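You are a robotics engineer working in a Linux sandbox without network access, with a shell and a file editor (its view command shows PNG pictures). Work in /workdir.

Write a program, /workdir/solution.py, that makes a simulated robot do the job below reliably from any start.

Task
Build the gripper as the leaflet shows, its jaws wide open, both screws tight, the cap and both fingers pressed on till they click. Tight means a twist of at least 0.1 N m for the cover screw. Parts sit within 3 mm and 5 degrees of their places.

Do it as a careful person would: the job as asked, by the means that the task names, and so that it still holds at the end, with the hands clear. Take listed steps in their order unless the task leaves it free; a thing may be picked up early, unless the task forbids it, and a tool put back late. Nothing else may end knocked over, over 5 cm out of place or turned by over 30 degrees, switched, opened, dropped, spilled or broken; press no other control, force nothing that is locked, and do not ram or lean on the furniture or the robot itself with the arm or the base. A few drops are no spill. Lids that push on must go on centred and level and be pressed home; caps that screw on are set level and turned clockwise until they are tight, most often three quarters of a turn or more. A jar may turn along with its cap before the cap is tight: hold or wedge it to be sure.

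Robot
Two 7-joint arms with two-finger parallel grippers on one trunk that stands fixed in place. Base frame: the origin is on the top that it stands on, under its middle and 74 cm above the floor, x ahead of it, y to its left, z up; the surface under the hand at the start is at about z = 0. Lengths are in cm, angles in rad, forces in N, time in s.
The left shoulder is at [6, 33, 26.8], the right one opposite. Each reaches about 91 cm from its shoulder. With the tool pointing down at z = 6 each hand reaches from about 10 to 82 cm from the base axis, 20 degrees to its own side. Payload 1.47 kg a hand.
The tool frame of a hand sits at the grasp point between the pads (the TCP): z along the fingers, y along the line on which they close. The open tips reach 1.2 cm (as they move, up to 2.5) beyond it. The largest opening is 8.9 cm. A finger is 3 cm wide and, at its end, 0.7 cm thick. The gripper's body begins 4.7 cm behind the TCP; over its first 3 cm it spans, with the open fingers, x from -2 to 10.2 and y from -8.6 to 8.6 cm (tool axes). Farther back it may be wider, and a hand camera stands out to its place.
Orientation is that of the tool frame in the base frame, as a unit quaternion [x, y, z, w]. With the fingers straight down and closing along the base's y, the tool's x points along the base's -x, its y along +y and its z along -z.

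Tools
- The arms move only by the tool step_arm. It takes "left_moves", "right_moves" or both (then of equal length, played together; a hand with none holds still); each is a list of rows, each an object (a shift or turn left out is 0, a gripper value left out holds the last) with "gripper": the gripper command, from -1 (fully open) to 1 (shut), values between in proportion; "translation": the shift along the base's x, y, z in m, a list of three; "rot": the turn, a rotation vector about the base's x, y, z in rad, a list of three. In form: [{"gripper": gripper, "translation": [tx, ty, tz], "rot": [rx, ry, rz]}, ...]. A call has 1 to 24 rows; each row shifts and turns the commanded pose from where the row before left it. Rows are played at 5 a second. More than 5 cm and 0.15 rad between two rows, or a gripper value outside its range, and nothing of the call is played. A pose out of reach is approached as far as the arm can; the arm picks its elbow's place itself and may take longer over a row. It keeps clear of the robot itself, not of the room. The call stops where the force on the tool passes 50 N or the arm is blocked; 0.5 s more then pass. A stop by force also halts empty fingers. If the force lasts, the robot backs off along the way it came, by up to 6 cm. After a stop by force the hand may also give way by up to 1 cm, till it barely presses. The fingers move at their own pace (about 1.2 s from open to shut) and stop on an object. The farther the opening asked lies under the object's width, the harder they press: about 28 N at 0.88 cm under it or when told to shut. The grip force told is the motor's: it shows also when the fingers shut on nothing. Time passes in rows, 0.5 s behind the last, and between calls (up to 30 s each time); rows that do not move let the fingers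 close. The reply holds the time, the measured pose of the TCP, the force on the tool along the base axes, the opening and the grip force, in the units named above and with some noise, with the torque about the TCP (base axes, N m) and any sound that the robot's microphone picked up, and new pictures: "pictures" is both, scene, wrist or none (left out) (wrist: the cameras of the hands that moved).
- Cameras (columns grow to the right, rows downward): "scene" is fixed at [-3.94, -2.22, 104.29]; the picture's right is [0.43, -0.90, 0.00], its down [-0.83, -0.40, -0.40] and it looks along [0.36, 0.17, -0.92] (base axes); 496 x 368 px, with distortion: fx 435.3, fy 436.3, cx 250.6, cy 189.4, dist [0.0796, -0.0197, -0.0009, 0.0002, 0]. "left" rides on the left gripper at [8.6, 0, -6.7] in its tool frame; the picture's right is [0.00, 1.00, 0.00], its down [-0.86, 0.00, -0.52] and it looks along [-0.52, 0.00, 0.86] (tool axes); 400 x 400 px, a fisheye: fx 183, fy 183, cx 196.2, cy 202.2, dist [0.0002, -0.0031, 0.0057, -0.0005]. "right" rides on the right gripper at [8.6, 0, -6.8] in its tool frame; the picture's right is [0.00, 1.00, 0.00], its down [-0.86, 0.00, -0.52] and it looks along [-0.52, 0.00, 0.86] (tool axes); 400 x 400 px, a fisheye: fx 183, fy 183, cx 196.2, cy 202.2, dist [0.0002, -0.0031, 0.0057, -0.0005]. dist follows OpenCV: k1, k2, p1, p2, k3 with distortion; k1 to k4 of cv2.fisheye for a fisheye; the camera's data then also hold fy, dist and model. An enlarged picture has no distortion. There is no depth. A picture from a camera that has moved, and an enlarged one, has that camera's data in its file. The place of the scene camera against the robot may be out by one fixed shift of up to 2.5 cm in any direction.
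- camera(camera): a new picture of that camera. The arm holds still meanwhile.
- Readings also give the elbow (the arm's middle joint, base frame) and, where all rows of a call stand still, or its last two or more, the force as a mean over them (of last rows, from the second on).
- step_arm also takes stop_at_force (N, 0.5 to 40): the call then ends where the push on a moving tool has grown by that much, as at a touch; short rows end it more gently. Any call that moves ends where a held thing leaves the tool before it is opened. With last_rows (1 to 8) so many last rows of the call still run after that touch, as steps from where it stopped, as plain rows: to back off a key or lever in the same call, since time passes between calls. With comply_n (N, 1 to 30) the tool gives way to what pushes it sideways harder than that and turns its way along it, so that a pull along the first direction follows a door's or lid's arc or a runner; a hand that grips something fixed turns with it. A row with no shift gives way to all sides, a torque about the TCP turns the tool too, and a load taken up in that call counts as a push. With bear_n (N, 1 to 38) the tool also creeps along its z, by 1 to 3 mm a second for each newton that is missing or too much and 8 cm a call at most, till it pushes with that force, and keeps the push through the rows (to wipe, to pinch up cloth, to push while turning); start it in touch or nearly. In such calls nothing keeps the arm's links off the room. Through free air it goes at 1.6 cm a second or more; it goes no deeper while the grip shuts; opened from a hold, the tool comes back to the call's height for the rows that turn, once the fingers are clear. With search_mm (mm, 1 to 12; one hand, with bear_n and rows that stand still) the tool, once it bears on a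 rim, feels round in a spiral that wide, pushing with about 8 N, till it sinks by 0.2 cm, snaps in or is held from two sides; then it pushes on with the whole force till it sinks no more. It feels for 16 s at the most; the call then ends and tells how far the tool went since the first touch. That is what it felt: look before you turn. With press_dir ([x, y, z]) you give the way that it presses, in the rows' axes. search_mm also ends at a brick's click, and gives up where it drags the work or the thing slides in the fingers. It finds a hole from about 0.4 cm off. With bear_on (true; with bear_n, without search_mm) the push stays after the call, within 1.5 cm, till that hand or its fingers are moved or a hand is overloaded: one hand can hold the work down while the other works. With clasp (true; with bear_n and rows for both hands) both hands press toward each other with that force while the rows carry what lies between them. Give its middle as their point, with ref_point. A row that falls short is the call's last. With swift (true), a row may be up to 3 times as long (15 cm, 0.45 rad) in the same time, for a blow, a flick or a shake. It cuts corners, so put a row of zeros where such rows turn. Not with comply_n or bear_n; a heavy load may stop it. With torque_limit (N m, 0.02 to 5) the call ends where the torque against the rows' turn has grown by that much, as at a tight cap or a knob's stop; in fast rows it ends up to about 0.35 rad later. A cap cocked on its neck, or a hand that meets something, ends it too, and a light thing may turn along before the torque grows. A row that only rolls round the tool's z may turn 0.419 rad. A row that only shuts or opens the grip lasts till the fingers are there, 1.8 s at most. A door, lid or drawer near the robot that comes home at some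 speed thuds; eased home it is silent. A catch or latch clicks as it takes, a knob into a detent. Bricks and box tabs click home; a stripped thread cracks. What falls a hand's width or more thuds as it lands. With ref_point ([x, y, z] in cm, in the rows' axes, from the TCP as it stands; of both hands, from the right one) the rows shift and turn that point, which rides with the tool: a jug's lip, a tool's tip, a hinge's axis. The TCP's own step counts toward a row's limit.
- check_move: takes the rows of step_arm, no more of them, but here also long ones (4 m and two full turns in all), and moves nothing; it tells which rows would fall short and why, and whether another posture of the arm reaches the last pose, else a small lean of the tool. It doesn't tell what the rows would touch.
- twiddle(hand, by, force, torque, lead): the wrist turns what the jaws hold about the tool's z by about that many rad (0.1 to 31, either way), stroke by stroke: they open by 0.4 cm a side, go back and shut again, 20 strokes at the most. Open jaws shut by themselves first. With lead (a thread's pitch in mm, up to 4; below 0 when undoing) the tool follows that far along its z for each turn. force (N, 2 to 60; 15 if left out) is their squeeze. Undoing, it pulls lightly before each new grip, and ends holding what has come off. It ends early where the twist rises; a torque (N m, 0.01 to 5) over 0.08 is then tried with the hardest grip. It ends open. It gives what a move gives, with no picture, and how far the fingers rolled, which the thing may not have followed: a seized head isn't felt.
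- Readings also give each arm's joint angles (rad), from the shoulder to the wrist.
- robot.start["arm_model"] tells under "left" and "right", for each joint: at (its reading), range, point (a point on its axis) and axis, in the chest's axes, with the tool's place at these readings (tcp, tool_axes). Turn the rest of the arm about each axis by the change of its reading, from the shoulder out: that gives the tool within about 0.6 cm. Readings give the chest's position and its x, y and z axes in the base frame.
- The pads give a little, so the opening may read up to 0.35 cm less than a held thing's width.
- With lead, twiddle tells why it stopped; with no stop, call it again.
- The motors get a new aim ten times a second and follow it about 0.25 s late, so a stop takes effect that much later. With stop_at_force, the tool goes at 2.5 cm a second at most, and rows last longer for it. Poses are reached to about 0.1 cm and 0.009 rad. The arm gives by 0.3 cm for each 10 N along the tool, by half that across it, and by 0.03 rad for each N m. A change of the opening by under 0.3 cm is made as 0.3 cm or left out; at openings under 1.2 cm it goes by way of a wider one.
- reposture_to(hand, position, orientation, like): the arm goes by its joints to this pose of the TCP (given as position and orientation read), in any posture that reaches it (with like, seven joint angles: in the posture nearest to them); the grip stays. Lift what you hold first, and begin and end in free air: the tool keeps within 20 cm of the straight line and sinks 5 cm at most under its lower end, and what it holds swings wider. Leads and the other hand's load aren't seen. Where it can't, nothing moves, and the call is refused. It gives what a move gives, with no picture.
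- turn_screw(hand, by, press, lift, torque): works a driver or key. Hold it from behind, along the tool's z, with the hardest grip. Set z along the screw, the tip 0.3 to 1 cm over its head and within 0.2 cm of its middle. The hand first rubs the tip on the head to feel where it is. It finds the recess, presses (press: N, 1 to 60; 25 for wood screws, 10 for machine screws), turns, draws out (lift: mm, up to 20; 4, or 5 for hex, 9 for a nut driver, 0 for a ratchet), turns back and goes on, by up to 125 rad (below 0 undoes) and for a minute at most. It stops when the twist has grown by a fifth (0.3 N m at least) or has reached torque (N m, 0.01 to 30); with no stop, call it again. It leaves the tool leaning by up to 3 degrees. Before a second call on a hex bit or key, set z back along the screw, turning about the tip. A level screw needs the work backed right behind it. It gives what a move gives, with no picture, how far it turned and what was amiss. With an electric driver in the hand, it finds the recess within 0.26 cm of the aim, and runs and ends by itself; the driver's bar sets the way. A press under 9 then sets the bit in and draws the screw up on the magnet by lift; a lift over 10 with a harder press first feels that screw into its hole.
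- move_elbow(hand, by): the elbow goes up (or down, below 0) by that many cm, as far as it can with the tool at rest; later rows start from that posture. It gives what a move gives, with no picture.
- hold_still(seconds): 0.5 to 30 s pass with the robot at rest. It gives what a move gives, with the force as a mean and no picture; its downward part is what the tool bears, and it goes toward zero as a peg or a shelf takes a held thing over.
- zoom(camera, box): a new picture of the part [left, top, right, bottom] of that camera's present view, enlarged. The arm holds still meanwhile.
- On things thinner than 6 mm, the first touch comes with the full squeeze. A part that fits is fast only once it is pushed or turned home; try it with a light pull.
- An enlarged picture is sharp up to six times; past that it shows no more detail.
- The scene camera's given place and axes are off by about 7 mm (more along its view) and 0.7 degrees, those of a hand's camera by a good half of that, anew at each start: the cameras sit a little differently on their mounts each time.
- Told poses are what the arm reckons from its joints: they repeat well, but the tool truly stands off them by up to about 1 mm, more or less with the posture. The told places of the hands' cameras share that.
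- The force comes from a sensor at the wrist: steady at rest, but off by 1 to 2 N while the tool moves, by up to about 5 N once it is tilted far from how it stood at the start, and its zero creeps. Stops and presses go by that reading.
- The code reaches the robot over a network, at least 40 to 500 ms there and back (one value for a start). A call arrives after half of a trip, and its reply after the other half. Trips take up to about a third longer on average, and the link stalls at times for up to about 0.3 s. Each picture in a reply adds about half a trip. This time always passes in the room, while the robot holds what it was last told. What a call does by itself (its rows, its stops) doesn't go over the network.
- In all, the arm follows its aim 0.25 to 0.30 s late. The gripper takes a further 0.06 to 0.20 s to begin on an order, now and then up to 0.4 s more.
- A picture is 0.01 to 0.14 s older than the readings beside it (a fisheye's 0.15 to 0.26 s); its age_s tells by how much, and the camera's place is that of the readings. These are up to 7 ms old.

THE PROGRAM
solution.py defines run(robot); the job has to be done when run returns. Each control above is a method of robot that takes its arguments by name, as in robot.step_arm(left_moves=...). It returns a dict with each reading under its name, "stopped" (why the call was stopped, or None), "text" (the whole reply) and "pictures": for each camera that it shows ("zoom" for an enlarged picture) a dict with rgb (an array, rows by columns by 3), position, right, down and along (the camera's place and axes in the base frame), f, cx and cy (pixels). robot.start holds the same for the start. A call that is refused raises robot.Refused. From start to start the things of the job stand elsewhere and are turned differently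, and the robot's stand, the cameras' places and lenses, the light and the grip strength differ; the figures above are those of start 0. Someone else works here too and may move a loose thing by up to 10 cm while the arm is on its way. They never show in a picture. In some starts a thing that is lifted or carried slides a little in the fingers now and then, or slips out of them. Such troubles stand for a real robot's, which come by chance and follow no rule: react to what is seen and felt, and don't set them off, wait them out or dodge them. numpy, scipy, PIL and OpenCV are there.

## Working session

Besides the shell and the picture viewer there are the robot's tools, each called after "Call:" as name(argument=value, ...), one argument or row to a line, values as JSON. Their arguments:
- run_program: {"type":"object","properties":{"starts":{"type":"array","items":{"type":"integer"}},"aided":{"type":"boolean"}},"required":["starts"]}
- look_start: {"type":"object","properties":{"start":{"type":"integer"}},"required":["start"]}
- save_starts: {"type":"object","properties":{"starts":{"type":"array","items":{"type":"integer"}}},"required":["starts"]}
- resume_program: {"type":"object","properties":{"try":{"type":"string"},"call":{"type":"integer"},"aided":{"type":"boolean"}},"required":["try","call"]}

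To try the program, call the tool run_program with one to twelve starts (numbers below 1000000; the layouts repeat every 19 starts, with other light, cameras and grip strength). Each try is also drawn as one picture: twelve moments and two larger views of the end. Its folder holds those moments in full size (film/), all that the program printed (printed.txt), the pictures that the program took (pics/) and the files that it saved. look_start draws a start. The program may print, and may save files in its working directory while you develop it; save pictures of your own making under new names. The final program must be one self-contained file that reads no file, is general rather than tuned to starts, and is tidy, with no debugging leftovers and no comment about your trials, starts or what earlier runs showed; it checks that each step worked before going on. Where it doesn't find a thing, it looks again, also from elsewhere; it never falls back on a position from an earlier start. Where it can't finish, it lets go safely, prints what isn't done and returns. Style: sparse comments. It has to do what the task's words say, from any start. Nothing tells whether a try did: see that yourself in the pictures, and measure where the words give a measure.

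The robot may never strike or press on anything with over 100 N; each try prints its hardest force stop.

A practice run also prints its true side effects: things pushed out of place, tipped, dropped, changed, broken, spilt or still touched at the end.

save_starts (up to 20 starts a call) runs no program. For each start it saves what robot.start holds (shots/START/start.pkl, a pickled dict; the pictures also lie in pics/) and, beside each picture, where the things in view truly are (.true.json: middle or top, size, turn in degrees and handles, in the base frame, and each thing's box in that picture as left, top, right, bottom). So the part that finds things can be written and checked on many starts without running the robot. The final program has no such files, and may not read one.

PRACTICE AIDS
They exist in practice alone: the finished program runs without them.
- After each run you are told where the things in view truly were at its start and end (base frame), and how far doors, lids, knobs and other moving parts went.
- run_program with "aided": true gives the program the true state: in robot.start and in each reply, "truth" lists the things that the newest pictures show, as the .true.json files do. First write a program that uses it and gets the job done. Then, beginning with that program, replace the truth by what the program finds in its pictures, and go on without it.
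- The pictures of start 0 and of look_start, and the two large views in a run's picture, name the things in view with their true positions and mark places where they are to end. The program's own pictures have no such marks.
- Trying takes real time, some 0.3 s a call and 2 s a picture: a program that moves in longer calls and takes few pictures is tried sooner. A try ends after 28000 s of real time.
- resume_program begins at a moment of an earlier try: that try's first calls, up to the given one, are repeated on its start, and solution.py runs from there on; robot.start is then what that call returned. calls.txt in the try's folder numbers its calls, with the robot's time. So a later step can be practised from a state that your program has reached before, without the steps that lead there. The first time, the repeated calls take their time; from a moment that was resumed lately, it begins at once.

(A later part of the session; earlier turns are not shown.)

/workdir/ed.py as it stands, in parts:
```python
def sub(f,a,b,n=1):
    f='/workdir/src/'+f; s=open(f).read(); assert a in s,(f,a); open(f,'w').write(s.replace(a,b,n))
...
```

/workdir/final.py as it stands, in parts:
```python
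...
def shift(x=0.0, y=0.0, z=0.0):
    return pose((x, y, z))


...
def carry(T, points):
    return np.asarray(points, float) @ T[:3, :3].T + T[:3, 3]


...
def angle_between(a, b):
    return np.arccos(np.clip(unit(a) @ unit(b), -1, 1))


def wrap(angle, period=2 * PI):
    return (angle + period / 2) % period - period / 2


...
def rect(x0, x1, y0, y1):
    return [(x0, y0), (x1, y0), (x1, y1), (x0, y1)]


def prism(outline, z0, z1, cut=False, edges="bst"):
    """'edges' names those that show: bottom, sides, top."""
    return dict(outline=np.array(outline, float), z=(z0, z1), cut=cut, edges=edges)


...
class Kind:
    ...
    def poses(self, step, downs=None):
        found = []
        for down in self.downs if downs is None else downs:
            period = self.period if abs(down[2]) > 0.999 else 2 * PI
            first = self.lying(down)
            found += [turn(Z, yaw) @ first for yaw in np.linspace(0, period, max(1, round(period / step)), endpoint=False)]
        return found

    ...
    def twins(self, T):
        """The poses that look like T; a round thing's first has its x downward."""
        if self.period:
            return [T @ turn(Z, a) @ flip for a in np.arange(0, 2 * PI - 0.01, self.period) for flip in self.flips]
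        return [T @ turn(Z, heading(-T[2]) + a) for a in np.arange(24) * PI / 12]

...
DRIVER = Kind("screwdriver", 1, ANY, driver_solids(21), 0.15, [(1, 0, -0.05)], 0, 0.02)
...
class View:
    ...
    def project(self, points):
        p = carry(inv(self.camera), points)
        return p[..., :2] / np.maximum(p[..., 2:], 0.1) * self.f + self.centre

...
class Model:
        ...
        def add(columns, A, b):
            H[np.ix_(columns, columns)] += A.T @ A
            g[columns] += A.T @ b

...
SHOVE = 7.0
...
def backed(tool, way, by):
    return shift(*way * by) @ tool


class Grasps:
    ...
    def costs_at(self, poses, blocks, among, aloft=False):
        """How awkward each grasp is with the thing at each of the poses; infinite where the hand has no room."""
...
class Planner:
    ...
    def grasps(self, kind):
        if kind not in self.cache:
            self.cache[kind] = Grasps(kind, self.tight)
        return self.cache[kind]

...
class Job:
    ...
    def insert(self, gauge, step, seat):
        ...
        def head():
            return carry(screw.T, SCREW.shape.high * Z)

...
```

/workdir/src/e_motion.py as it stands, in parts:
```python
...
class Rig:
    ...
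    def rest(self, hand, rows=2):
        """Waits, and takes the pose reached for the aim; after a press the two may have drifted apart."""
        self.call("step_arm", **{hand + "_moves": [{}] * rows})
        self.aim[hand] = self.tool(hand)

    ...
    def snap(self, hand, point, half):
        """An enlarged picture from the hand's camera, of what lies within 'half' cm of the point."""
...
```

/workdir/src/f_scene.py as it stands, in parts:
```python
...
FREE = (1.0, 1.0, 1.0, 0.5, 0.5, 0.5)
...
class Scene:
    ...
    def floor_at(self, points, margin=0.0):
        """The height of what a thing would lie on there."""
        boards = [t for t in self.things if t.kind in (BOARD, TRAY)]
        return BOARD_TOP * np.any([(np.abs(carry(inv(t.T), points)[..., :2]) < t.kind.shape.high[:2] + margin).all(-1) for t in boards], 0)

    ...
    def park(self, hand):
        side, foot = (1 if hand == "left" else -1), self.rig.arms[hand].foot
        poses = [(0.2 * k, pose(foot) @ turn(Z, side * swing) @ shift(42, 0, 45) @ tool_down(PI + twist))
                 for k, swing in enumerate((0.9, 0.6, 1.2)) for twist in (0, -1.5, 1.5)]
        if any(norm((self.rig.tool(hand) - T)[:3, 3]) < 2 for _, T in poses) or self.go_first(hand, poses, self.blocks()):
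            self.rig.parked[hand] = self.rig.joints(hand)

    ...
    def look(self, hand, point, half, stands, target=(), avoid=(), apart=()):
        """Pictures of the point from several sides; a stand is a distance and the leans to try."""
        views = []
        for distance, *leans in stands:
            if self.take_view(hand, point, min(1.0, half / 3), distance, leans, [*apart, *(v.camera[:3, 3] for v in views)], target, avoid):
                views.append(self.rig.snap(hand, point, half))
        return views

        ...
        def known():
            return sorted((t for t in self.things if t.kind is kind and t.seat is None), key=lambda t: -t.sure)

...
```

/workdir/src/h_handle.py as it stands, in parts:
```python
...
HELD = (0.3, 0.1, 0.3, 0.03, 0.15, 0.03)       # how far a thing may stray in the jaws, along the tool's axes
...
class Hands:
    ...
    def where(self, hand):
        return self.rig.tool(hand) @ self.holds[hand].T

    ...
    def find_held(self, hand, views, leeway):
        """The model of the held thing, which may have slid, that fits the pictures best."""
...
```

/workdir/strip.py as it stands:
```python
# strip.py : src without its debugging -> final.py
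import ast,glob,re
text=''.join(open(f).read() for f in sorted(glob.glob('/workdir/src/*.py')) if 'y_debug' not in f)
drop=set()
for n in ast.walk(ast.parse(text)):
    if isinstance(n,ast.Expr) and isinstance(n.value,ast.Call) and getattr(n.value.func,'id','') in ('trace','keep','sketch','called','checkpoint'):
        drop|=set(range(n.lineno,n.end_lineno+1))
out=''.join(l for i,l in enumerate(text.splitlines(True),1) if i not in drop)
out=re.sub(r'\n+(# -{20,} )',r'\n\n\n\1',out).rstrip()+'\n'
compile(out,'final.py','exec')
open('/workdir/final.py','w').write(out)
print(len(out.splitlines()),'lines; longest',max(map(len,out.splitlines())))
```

```bash
cd /workdir; ls runs/049_start48 | head -40; grep -h "verify pad" runs/04[3-9]_*/trace.txt | sed 's/.*verify [a-z]* //' | cut -c1-60 | awk '{print}' | head -44
```

```text
calls.txt
check_bush_768.pkl
check_cap_808.pkl
check_checking_1069.pkl
check_cover_218.pkl
check_finger_847.pkl
check_finger_871.pkl
check_finger_922.pkl
check_finger_929.pkl
check_finger_973.pkl
check_pad_1014.pkl
check_pad_1055.pkl
check_pad_979.pkl
check_pinion_162.pkl
check_putting_761.pkl
check_screw_260.pkl
check_screw_296.pkl
check_screw_322.pkl
check_screw_356.pkl
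check_slide_120.pkl
check_slide_83.pkl
check_tightening_401.pkl
check_tightening_661.pkl
film
film.png
fits.pkl
pics
printed.txt
replies.txt
solution.py
trace.txt
views
[-0.05 -0.02 -0.02 -0.41 -3.02  0.43] 0.86 0.82 body [36.66 
[-0.05 -0.01 -0.02  0.03  3.05  0.  ] 0.86 0.80 body [36.69 
[-0.   -0.   -0.04 -0.19 -1.83 -0.94] 0.91 0.88 body [37.62 
[ 0.07 -0.   -0.04  0.15  3.21  0.11] 0.88 0.84 body [37.64 
[-0.11  0.02 -0.03  0.33 -2.22 -0.29] 0.90 0.87 body [31.67 
[ 0.07  0.   -0.02  0.14  2.28  0.52] 0.88 0.87 body [31.73 
[ 0.06 -0.01 -0.02 -0.21  3.73  0.48] 0.89 0.87 body [34.12 
[-0.06 -0.01 -0.04 -0.27 -4.22  0.25] 0.92 0.89 body [33.91 
[-0.04 -0.    0.01  0.54 -3.38  1.18] 0.88 0.85 body [35.57 
[ 0.04  0.02 -0.    0.48  2.65 -0.84] 0.88 0.83 body [35.56 
[ 0.08 -0.01 -0.03 -0.33  2.57 -0.31] 0.89 0.88 body [32.13 
[-0.05 -0.01 -0.03 -0.28 -4.51  0.14] 0.91 0.90 body [32.06 
[-0.03 -0.    0.03 -0.18 -2.58 -0.13] 0.90 0.87 body [31.89 
[-0.04 -0.    0.01 -0.22  4.08  0.12] 0.89 0.87 body [31.69 
[-0.1  -0.01 -0.03  0.09 -3.9   0.23] 0.86 0.84 body [23.65 
[ 0.05  0.02 -0.02  0.79  3.1   0.52] 0.86 0.80 body [23.77 
[ 0.06  0.   -0.03 -0.4   3.1   0.08] 0.85 0.81 body [33.01 
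[-0.06 -0.   -0.03 -0.13 -3.22 -0.19] 0.90 0.87 body [33.   
[-0.06 -0.   -0.02  0.06 -1.87  0.25] 0.86 0.79 body [ 37.42
[ 0.03 -0.03 -0.01  0.09  2.97 -1.51] 0.85 0.83 body [ 37.57
[ 0.07  0.03 -0.02  0.31  1.46  1.7 ] 0.87 0.82 body [32.18 
[-0.04  0.01 -0.04 -0.07 -3.42 -0.17] 0.90 0.87 body [32.17 
[-0.03 -0.01  0.01  0.26 -3.14  0.04] 0.83 0.82 body [ 37.59
[ 0.07 -0.02 -0.05 -0.19  2.35 -1.29] 0.88 0.87 body [ 37.47
[-0.04 -0.   -0.01 -0.36 -3.93 -0.27] 0.89 0.85 body [26.49 
[ 0.03 -0.04 -0.01 -0.85  1.86  0.24] 0.86 0.80 body [26.46 
[ 0.03 -0.01 -0.06 -0.02  1.54 -1.35] 0.88 0.84 body [28.76 
[-0.07  0.03 -0.04  0.1  -2.44  0.41] 0.86 0.85 body [28.95 
[-0.07 -0.01 -0.03 -0.34 -3.02  0.39] 0.88 0.84 body [32.44 
[ 0.09 -0.01 -0.02 -0.35  1.79 -0.77] 0.90 0.88 body [32.4  
[ 0.08  0.   -0.01 -0.11  1.89 -0.03] 0.88 0.85 body [ 30.33
[-0.05 -0.01 -0.03 -0.36 -3.04  0.7 ] 0.86 0.83 body [ 30.28
[-0.02  0.06  0.    0.27  1.1   0.25] 0.87 0.86 body [ 35.16
[-0.01 -0.06  0.02 -0.32 -2.19  1.1 ] 0.85 0.84 body [ 35.23
[ 0.07 -0.01 -0.01 -0.64  2.78 -0.2 ] 0.89 0.85 body [30.37 
[-0.02  0.01 -0.01 -0.83 -4.65 -0.82] 0.90 0.89 body [30.44 
[-0.03 -0.01 -0.02 -0.69 -3.87 -1.03] 0.89 0.87 body [30.41 
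[-0.   -0.02 -0.   -0.21 -1.79  0.02] 0.91 0.91 body [31.81 
[ 0.06 -0.01 -0.03 -0.22  2.83 -0.48] 0.87 0.82 body [31.85 
[-0.05  0.02 -0.01 -0.28 -1.91 -1.54] 0.87 0.82 body [ 37.65
[ 0.04 -0.01 -0.03 -0.71  3.77 -0.31] 0.91 0.90 body [ 37.44
[-0.06  0.02 -0.02  0.13 -2.71 -1.37] 0.88 0.85 body [32.23 
[ 0.04 -0.   -0.01 -0.05  3.62 -0.  ] 0.88 0.84 body [32.33 
```

```bash
cd /workdir; python3 strip.py; grep -n -E "show\(|show6|trace|traceback|sketch\(|keep\(|checkpoint|called\(|open\(|pickle|import |truth|start[0-9]|DEBUG" final.py | cut -c1-170; python3 - <<'E'
import ast,collections
src=open('/workdir/final.py').read()
t=ast.parse(src)
# unused locals
for f in ast.walk(t):
    if isinstance(f,ast.FunctionDef):
        st=set(); ld=set()
        for n in ast.walk(f):
            if isinstance(n,ast.Name):
                (st if isinstance(n.ctx,ast.Store) else ld).add(n.id)
        args={a.arg for a in f.args.args}
        u=(st|args)-ld-{'_','self'}
        if u: print('unused in',f.name,u)
# unused top-level names, methods, attributes
names=collections.Counter()
for n in ast.walk(t):
    if isinstance(n,ast.Name) and isinstance(n.ctx,ast.Load): names[n.id]+=1
    if isinstance(n,ast.Attribute) and isinstance(n.ctx,ast.Load): names[n.attr]+=1
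for n in ast.walk(t):
    if isinstance(n,(ast.FunctionDef,ast.ClassDef)) and not names[n.name] and not n.name.startswith('__'): print('unused def',n.name)
    if isinstance(n,ast.Attribute) and isinstance(n.ctx,ast.Store) and not names[n.attr]: print('unused attr',n.attr,n.lineno)
for n in t.body:
    if isinstance(n,ast.Assign):
        for m in ast.walk(n):
            if isinstance(m,ast.Name) and isinstance(m.ctx,ast.Store) and not names[m.id]: print('unused const',m.id)
# undefined names
import builtins
defined=set(dir(builtins))
for n in ast.walk(t):
    if isinstance(n,ast.Name) and isinstance(n.ctx,ast.Store): defined.add(n.id)
    if isinstance(n,(ast.FunctionDef,ast.ClassDef)): defined.add(n.name)
    if isinstance(n,ast.arg): defined.add(n.arg)
    if isinstance(n,ast.alias): defined.add((n.asname or n.name).split('.')[0])
    if isinstance(n,ast.ExceptHandler) and n.name: defined.add(n.name)
print('undefined',{n.id for n in ast.walk(t) if isinstance(n,ast.Name)}-defined)
print('lines >140:',[i for i,l in enumerate(src.splitlines(),1) if len(l)>140])
print('lines >130:',sum(len(l)>130 for l in src.splitlines()),' >120:',sum(len(l)>120 for l in src.splitlines()))
E
grep -n "#" final.py | cut -c1-190
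```

```text
2463 lines; longest 146
2:import collections
3:import copy
4:import itertools
6:import cv2
7:import numpy as np
8:from numpy.linalg import inv, norm
9:from scipy.spatial import ConvexHull
10:from scipy.spatial.transform import Rotation
169:    def sketch(self, eye):
617:            points, tangents, length = shape.sketch(carry(inv(T), view.camera[:3, 3] - centre))
unused in take_view {'row'}
unused def run
unused const _
undefined set()
lines >140: [1095, 1365, 1754, 2120, 2253, 2448]
lines >130: 31  >120: 94
29:# ---------------------------------------------------------------- poses
90:# ---------------------------------------------------------------- shapes
198:# ---------------------------------------------------------------- the things
200:BOARD_TOP, FLOOR, RIM = 0.9, 4.98, 6.0   # heights: a board, the body's pocket and its rim
201:POST, HOLE = 4.34, 6.0                   # how far out the open jaws' posts and the screws stand
305:# Colours: hue and its spread in degrees, then the ranges of saturation and brightness.
330:DRIVER.held = Shape(driver_solids(10.3), 0.08, 0.02)   # the handle is not round: only the shaft tells the pose well
340:# ---------------------------------------------------------------- pictures and edge fitting
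342:BINS = 12          # directions of edges told apart in a search
344:CHANCE = 0.33      # the support that an edge needs to count for a pose
651:# ---------------------------------------------------------------- kinematics and clearance
810:BERTH = [rod(6.5, 0, 1.4), rod(7.3, 1.4, 3), rod(8.1, 3, 9), rod(7.5, 9, 34)]   # what the robot keeps free round a column
859:    # ---- straight moves
905:    # ---- planned moves
919:        theirs[:, 0] = *self.arms[second].points[0], 15   # the robot keeps this far from a shoulder
1020:    # ---- pictures
1042:# ---------------------------------------------------------------- what lies where
1157:    # ---- getting pictures
1218:    # ---- finding things in pictures
1353:    # ---- close looks
1535:# ---------------------------------------------------------------- choosing grasps
1537:# Where each kind can be pinched: the middle, the line on which the jaws close, the width, how poor a hold it is.
1713:        # The jaws lean sideways only: a face that leans over the thing wedges it against the table.
1742:        alike = np.abs((rolls[:, None] @ grasps.poses)[..., :3, 1] @ held[:3, 1])   # across, the jaws meet the handle's flats
1789:# ---------------------------------------------------------------- taking and putting down
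1791:HELD = (0.3, 0.1, 0.3, 0.03, 0.15, 0.03)       # how far a thing may stray in the jaws, along the tool's axes
1792:SEEN = (0.15, 0.15, 0.04, 0.005, 0.005, 0.03)  # how far a thing just measured may seem to have moved
2091:# ---------------------------------------------------------------- the job
2093:# A step: the part, what it goes on, its places there, how high above them it starts to go in, and the push for that.
2108:AJAR = 0.18                      # a slide that stands in by more is not wide open
2109:STROKE, TIGHT = 1.5 * PI, 0.2    # a turn of the screwdriver, and the twist in N m at which it ends
2174:    # ---- putting parts in
2263:    # ---- pressing
2328:    # ---- the screws
2383:            # The camera's error turns with the hand: two sights of the screw give its true axis.
2398:    # ---- the whole
```

```bash
cd /workdir; cp -r src src_bak9; cp final.py final_before_wrap.py; for f in src/[a-i]*.py; do awk -v f=$f 'length($0)>128 && $0 !~ /^ *(trace|sketch)\(/ {print f":"NR":"$0}' $f; done
```

```text
src/c_parts.py:51:    solids = [prism(rect(-12, 12, -13, 13), 0, BOARD_TOP, edges="t"), prism(rect(-4.5, 4.5, -12.9, -11.85), 0, BOARD_TOP, edges="t")]
src/d_vision.py:72:            self.cache[colour] = (np.abs(wrap(h - hue, 360)) <= spread) & (s >= dull) & (s <= rich) & (v >= dark) & (v <= bright)
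src/d_vision.py:98:            known[tuple(self.project(carry(model.T, points + k * tangents * lengths[:, None])).round().astype(int).T[::-1])] = True
src/e_motion.py:108:        steps[..., :3, :3] = Rotation.from_rotvec((angles[..., None] * self.axes).reshape(-1, 3)).as_matrix().reshape(-1, 7, 3, 3)
src/e_motion.py:243:        reply = self.call("step_arm", **{hand + "_moves": [{"rot": [0, 0, -angle / 24]}] * 24}, bear_n=press, press_dir=[0, 0, -1],
src/e_motion.py:334:                    meeting = self.random.normal((branches[0][-1] + meeting) / 2, min(0.1 + 0.012 * attempt, 1)).clip(*arm.limits.T)
src/e_motion.py:351:            way = [self.aim[hand], *self.arms[hand].tool(np.linspace(start, q, 3 + int(np.abs(q - start).max() / 0.3))[1:-1]), goal]
src/e_motion.py:365:        stops = [p for a, b in zip([self.joints(hand)] + path, path) for p in np.linspace(a, b, 2 + int(np.abs(b - a).max() / 1.3))[1:]]
src/f_scene.py:55:        return Model([(t.kind.shape, t.seat) for t in self.built() if t not in without], shift(*T[:2, 3]) @ turn(Z, heading(T[:3, 0])), FLAT)
src/f_scene.py:115:        return BOARD_TOP * np.any([(np.abs(carry(inv(t.T), points)[..., :2]) < t.kind.shape.high[:2] + margin).all(-1) for t in boards], 0)
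src/f_scene.py:142:                   for i, lean in enumerate(leans) for j, far in enumerate((1, 1.3, 1.7, 2.2)) for yaw in np.arange(18) * PI / 9]
src/f_scene.py:156:            poses.append((rank + hidden[:, i].sum() + 2.5 * (1.2 - apart) ** 2 + 0.25 * norm(gap_between(rig.tool(hand), T)[3:]), T))
src/f_scene.py:163:            if self.take_view(hand, point, min(1.0, half / 3), distance, leans, [*apart, *(v.camera[:3, 3] for v in views)], target, avoid):
src/f_scene.py:178:        poses = [(0, self.rig.viewpoint(hand, point, 48, yaw, lean)) for yaw, lean in ((0, 0.75), (0.3, 0.7), (-0.3, 0.7), (0, 0.6))]
src/f_scene.py:204:            model = self.best_fit(views, kind, [kind.lying(kind.downs[0], a) for a in yaws], places[likely], grain, FLAT, wobble=0.3)
src/f_scene.py:267:        views = self.look(hand, body.middle + 1.5 * Z, 8, [(24, 0.15, 0.55), (17, 0.85, 0.55), (17, 0.85, 0.55), (20, 0.7, 0.55),
src/f_scene.py:331:            models.append(self.best_fit(views, kind, kind.poses(step, [down]), grid(point, 1.0, grain, floors), grain, FREE, screens, 2, 0.05))
src/f_scene.py:394:        views = self.look(hand, body.middle + Z, 11, [(27, 0.3, 0.6), (25, 0.8, 0.5), (25, 0.8, 0.5), (25, 0.8, 0.5)], self.built())
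src/f_scene.py:447:            guesses += [shift(*p[:2], self.floor_at(p)) @ kind.lying(kind.downs[0]) for p, kinds in self.hints if kind in kinds][:4]
src/g_grasp.py:58:            rows += [(T @ shift(off, 0, depth - tip_reach(width)), width, stance, poor + 0.4 * off ** 2 + heft * (1.15 - depth) ** 2)
src/g_grasp.py:85:                    row[some] = np.where(room > spare, 2.5 * np.maximum(0, 0.45 - room) + 20 * np.maximum(0, 0.1 - room), np.inf)
src/g_grasp.py:108:        sunk = self.scene.floor_at(carry(poses[0], thing.kind.shape.middle)) - carry(poses[0], thing.kind.shape.hull)[:, 2].min()
src/g_grasp.py:128:            unknown = [(k[i], poses[i] @ grasps.poses[g]) for k, i, (poses, _) in zip(known, chosen, ends) if np.isnan(k[i, stance])]
src/g_grasp.py:131:                return Plan(total[g], hand, g, grasps.poses[g], grasps.widths[g], gap, [poses[i] for i, (poses, _) in zip(chosen, ends)])
src/g_grasp.py:149:        usable = [np.isfinite(grasps.costs_at(kind.twins(kind.lying(down)), [], np.isfinite(grasps.costs))).any(0) for down in kind.downs]
src/g_grasp.py:158:                places = [T for T, end in zip(places, ends) if any(self.easiest(h, thing, [end, goal]) for h in HANDS)] or places
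src/g_grasp.py:160:                plan = self.direct(thing, start, [shift(z=rise) @ U for T in places for U in kind.twins(T)[::1 if kind.period else 12]])
src/g_grasp.py:200:            poses = [backed(tools[i], way_clear(tools[i], Z, hand_balls(0), blocks + own), 6), tools[i], backed(tools[i], ways[i], SHOVE)]
src/g_grasp.py:212:        return rolls, 2 * grasps.costs_at(rolls, blocks, np.isfinite(goal[1]).any(0), aloft=True) + 2 * alike * (thing.kind is DRIVER)
src/g_grasp.py:223:        pairs = [(g, *self.beside(thing, grasps.poses[g], grasps.widths[g], goal)) for g in np.argsort(first)[:150] if np.isfinite(first[g])]
src/g_grasp.py:228:                plan = self.easiest(hand, thing, [start], np.where(np.arange(len(first)) == g, 0.8 * (hand != thing.seen_by), np.inf))
src/h_handle.py:138:            model = self.find_held(hand, [self.rig.snap(hand, carry(self.where(hand), shape.middle), min(shape.radius + 1.2, 9))], HELD)
src/h_handle.py:308:            ease = np.where(clearance(placed(tools, balls), blocks) > 0.05, tools[:, 2, 2] + self.rig.arms[hand].stretch(tools), np.inf)
src/i_job.py:31:        if any(self.scene.take_view(other(self.hand), point, 0.45, 23, some, apart_from, avoid=avoid) for some in (leans, (0.65, 1.35, 0.45))):
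src/i_job.py:170:        tries = [Model(thing.kind.shape, body @ shift(z=z - thing.seat[2, 3]) @ thing.seat, (0.02, 0.02, 0.2, 0.01, 0.01, 0.01)) for z in guesses]
src/i_job.py:262:        astray = norm((driver.middle - carry(rest, DRIVER.shape.middle))[:2]) > 3.5 or angle_between(driver.T[:3, 2], rest[:3, 2]) > 0.35
src/i_job.py:290:        gauge.bring_observer(head() + 0.2 * Z, (1.2, 1.05, 0.9), [head() + side * rig.tool(hand)[:3, 1] + 0.5 * Z for side in SIDES],
src/i_job.py:372:        for action in (self.hands.empty, self.hands.empty, self.hands.abandon, lambda: self.scene.park("left"), lambda: self.scene.park("right")):
```

```bash
cd /workdir; cat > wrap.py <<'E'
import collections
B = [
("c_parts",51,'prism(rect(-4.5'),
("e_motion",243,'press_dir=[0, 0, -1],'),
("e_motion",334,'min(0.1 + 0.012'),
("e_motion",351,'*self.arms[hand].tool'),
("e_motion",365,'for p in np.linspace(a, b'),
("f_scene",55,'shift(*T[:2, 3])'),
("f_scene",115,'for t in boards]'),
("f_scene",142,'for yaw in np.arange(18)'),
("f_scene",156,'+ 0.25 * norm('),
("f_scene",163,'[*apart,'),
("f_scene",178,'for yaw, lean in'),
("f_scene",204,'places[likely], grain'),
("f_scene",331,'grain, FREE, screens, 2'),
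("f_scene",394,'[(27, 0.3, 0.6)'),
("f_scene",447,'for p, kinds in self.hints'),
("g_grasp",58,'poor + 0.4 * off'),
("g_grasp",85,'2.5 * np.maximum(0, 0.45'),
("g_grasp",128,'for k, i, (poses, _) in'),
("g_grasp",131,'[poses[i] for i'),
("g_grasp",149,'for down in kind.downs]'),
("g_grasp",158,'if any(self.easiest'),
("g_grasp",160,'for U in kind.twins(T)'),
("g_grasp",200,'tools[i], backed(tools[i], ways[i], SHOVE)'),
("g_grasp",223,'for g in np.argsort(first)'),
("g_grasp",228,'np.where(np.arange'),
("h_handle",308,'tools[:, 2, 2] + self'),
("i_job",31,'for some in (leans'),
("i_job",170,'for z in guesses]'),
("i_job",290,'[head() + side'),
("i_job",372,'lambda: self.scene.park("left")'),
]
by=collections.defaultdict(list)
for f,n,s in B: by[f].append((n,s))
for f,items in by.items():
    p=f'src/{f}.py'; L=open(p).read().split('\n')
    for n,s in sorted(items,reverse=True):
        l=L[n-1]; i=l.index(s); st=[]
        for k,c in enumerate(l[:i]):
            if c in '([{': st.append(k)
            elif c in ')]}' and st: st.pop()
        ind=st[-1]+1 if st else len(l)-len(l.lstrip())
        L[n-1:n]=[l[:i].rstrip(),' '*ind+l[i:]]
    open(p,'w').write('\n'.join(L))
E
python3 wrap.py
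python3 - <<'E'
import sys; sys.path.insert(0,'/workdir')
from ed import sub
sub('d_vision.py','''            self.cache[colour] = (np.abs(wrap(h - hue, 360)) <= spread) & (s >= dull) & (s <= rich) & (v >= dark) & (v <= bright)''',
'''            self.cache[colour] = ((np.abs(wrap(h - hue, 360)) <= spread)
                                  & (s >= dull) & (s <= rich) & (v >= dark) & (v <= bright))''')
sub('d_vision.py','''            known[tuple(self.project(carry(model.T, points + k * tangents * lengths[:, None])).round().astype(int).T[::-1])] = True''',
'''            pixels = self.project(carry(model.T, points + k * tangents * lengths[:, None]))
            known[tuple(pixels.round().astype(int).T[::-1])] = True''')
sub('e_motion.py','''        steps[..., :3, :3] = Rotation.from_rotvec((angles[..., None] * self.axes).reshape(-1, 3)).as_matrix().reshape(-1, 7, 3, 3)''',
'''        turns = Rotation.from_rotvec((angles[..., None] * self.axes).reshape(-1, 3))
        steps[..., :3, :3] = turns.as_matrix().reshape(-1, 7, 3, 3)''')
sub('e_motion.py','''press_dir=[0, 0, -1],
                          torque_limit=torque, ref_point''','''press_dir=[0, 0, -1], torque_limit=torque, ref_point''')
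sub('f_scene.py','''        views = self.look(hand, body.middle + 1.5 * Z, 8, [(24, 0.15, 0.55), (17, 0.85, 0.55), (17, 0.85, 0.55), (20, 0.7, 0.55),
                                                           (17, 0.3, 0.55), (24, 0.85, 0.55)], [body])''',
'''        stands = [(24, 0.15, 0.55), (17, 0.85, 0.55), (17, 0.85, 0.55), (20, 0.7, 0.55), (17, 0.3, 0.55), (24, 0.85, 0.55)]
        views = self.look(hand, body.middle + 1.5 * Z, 8, stands, [body])''')
sub('g_grasp.py','''        sunk = self.scene.floor_at(carry(poses[0], thing.kind.shape.middle)) - carry(poses[0], thing.kind.shape.hull)[:, 2].min()''',
'''        shape = thing.kind.shape
        sunk = self.scene.floor_at(carry(poses[0], shape.middle)) - carry(poses[0], shape.hull)[:, 2].min()''')
sub('g_grasp.py','''        return rolls, 2 * grasps.costs_at(rolls, blocks, np.isfinite(goal[1]).any(0), aloft=True) + 2 * alike * (thing.kind is DRIVER)''',
'''        costs = grasps.costs_at(rolls, blocks, np.isfinite(goal[1]).any(0), aloft=True)
        return rolls, 2 * costs + 2 * alike * (thing.kind is DRIVER)''')
sub('h_handle.py','''            model = self.find_held(hand, [self.rig.snap(hand, carry(self.where(hand), shape.middle), min(shape.radius + 1.2, 9))], HELD)''',
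'''            view = self.rig.snap(hand, carry(self.where(hand), shape.middle), min(shape.radius + 1.2, 9))
            model = self.find_held(hand, [view], HELD)''')
sub('i_job.py','''        astray = norm((driver.middle - carry(rest, DRIVER.shape.middle))[:2]) > 3.5 or angle_between(driver.T[:3, 2], rest[:3, 2]) > 0.35''',
'''        off = driver.middle - carry(rest, DRIVER.shape.middle)
        astray = norm(off[:2]) > 3.5 or angle_between(driver.T[:3, 2], rest[:3, 2]) > 0.35''')
E
python3 strip.py; diff final_before_wrap.py final.py | grep '^>' | cut -c1-140
```

```text
2499 lines; longest 128
>     solids = [prism(rect(-12, 12, -13, 13), 0, BOARD_TOP, edges="t"),
>               prism(rect(-4.5, 4.5, -12.9, -11.85), 0, BOARD_TOP, edges="t")]
>             self.cache[colour] = ((np.abs(wrap(h - hue, 360)) <= spread)
>                                   & (s >= dull) & (s <= rich) & (v >= dark) & (v <= bright))
>             pixels = self.project(carry(model.T, points + k * tangents * lengths[:, None]))
>             known[tuple(pixels.round().astype(int).T[::-1])] = True
>         turns = Rotation.from_rotvec((angles[..., None] * self.axes).reshape(-1, 3))
>         steps[..., :3, :3] = turns.as_matrix().reshape(-1, 7, 3, 3)
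>         reply = self.call("step_arm", **{hand + "_moves": [{"rot": [0, 0, -angle / 24]}] * 24}, bear_n=press,
>                           press_dir=[0, 0, -1], torque_limit=torque, ref_point=(point - self.tool(hand)[:3, 3]).tolist())
>                     meeting = self.random.normal((branches[0][-1] + meeting) / 2,
>                                                  min(0.1 + 0.012 * attempt, 1)).clip(*arm.limits.T)
>             way = [self.aim[hand],
>                    *self.arms[hand].tool(np.linspace(start, q, 3 + int(np.abs(q - start).max() / 0.3))[1:-1]), goal]
>         stops = [p for a, b in zip([self.joints(hand)] + path, path)
>                  for p in np.linspace(a, b, 2 + int(np.abs(b - a).max() / 1.3))[1:]]
>         return Model([(t.kind.shape, t.seat) for t in self.built() if t not in without],
>                      shift(*T[:2, 3]) @ turn(Z, heading(T[:3, 0])), FLAT)
>         return BOARD_TOP * np.any([(np.abs(carry(inv(t.T), points)[..., :2]) < t.kind.shape.high[:2] + margin).all(-1)
>                                    for t in boards], 0)
>                    for i, lean in enumerate(leans) for j, far in enumerate((1, 1.3, 1.7, 2.2))
>                    for yaw in np.arange(18) * PI / 9]
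>             poses.append((rank + hidden[:, i].sum() + 2.5 * (1.2 - apart) ** 2
>                           + 0.25 * norm(gap_between(rig.tool(hand), T)[3:]), T))
>             if self.take_view(hand, point, min(1.0, half / 3), distance, leans,
>                               [*apart, *(v.camera[:3, 3] for v in views)], target, avoid):
>         poses = [(0, self.rig.viewpoint(hand, point, 48, yaw, lean))
>                  for yaw, lean in ((0, 0.75), (0.3, 0.7), (-0.3, 0.7), (0, 0.6))]
>             model = self.best_fit(views, kind, [kind.lying(kind.downs[0], a) for a in yaws],
>                                   places[likely], grain, FLAT, wobble=0.3)
>         stands = [(24, 0.15, 0.55), (17, 0.85, 0.55), (17, 0.85, 0.55), (20, 0.7, 0.55), (17, 0.3, 0.55), (24, 0.85, 0.55)]
>         views = self.look(hand, body.middle + 1.5 * Z, 8, stands, [body])
>             models.append(self.best_fit(views, kind, kind.poses(step, [down]), grid(point, 1.0, grain, floors),
>                                         grain, FREE, screens, 2, 0.05))
>         views = self.look(hand, body.middle + Z, 11,
>                           [(27, 0.3, 0.6), (25, 0.8, 0.5), (25, 0.8, 0.5), (25, 0.8, 0.5)], self.built())
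>             guesses += [shift(*p[:2], self.floor_at(p)) @ kind.lying(kind.downs[0])
>                         for p, kinds in self.hints if kind in kinds][:4]
>             rows += [(T @ shift(off, 0, depth - tip_reach(width)), width, stance,
>                       poor + 0.4 * off ** 2 + heft * (1.15 - depth) ** 2)
>                     row[some] = np.where(room > spare,
>                                          2.5 * np.maximum(0, 0.45 - room) + 20 * np.maximum(0, 0.1 - room), np.inf)
>         shape = thing.kind.shape
>         sunk = self.scene.floor_at(carry(poses[0], shape.middle)) - carry(poses[0], shape.hull)[:, 2].min()
>             unknown = [(k[i], poses[i] @ grasps.poses[g])
>                        for k, i, (poses, _) in zip(known, chosen, ends) if np.isnan(k[i, stance])]
>                 return Plan(total[g], hand, g, grasps.poses[g], grasps.widths[g], gap,
>                             [poses[i] for i, (poses, _) in zip(chosen, ends)])
>         usable = [np.isfinite(grasps.costs_at(kind.twins(kind.lying(down)), [], np.isfinite(grasps.costs))).any(0)
>                   for down in kind.downs]
>                 places = [T for T, end in zip(places, ends)
>                           if any(self.easiest(h, thing, [end, goal]) for h in HANDS)] or places
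>                 plan = self.direct(thing, start, [shift(z=rise) @ U for T in places
>                                                   for U in kind.twins(T)[::1 if kind.period else 12]])
>             poses = [backed(tools[i], way_clear(tools[i], Z, hand_balls(0), blocks + own), 6),
>                      tools[i], backed(tools[i], ways[i], SHOVE)]
>         costs = grasps.costs_at(rolls, blocks, np.isfinite(goal[1]).any(0), aloft=True)
>         return rolls, 2 * costs + 2 * alike * (thing.kind is DRIVER)
>         pairs = [(g, *self.beside(thing, grasps.poses[g], grasps.widths[g], goal))
>                  for g in np.argsort(first)[:150] if np.isfinite(first[g])]
>                 plan = self.easiest(hand, thing, [start],
>                                     np.where(np.arange(len(first)) == g, 0.8 * (hand != thing.seen_by), np.inf))
>             view = self.rig.snap(hand, carry(self.where(hand), shape.middle), min(shape.radius + 1.2, 9))
>             model = self.find_held(hand, [view], HELD)
>             ease = np.where(clearance(placed(tools, balls), blocks) > 0.05,
>                             tools[:, 2, 2] + self.rig.arms[hand].stretch(tools), np.inf)
>         if any(self.scene.take_view(other(self.hand), point, 0.45, 23, some, apart_from, avoid=avoid)
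>                for some in (leans, (0.65, 1.35, 0.45))):
>         tries = [Model(thing.kind.shape, body @ shift(z=z - thing.seat[2, 3]) @ thing.seat, (0.02, 0.02, 0.2, 0.01, 0.01, 0.01))
>                  for z in guesses]
>         off = driver.middle - carry(rest, DRIVER.shape.middle)
>         astray = norm(off[:2]) > 3.5 or angle_between(driver.T[:3, 2], rest[:3, 2]) > 0.35
>         gauge.bring_observer(head() + 0.2 * Z, (1.2, 1.05, 0.9),
>                              [head() + side * rig.tool(hand)[:3, 1] + 0.5 * Z for side in SIDES],
>         for action in (self.hands.empty, self.hands.empty, self.hands.abandon,
>                        lambda: self.scene.park("left"), lambda: self.scene.park("right")):
```

```bash
cd /workdir; cp final.py solution.py; python3 -c "import solution; print('ok')"; md5sum solution.py; df -h /workdir | tail -1
```

```text
ok
6c821ea5f3f0068b5026c3046e07682b  solution.py
/dev/vda        252G  7.5G   74G  10% /
```

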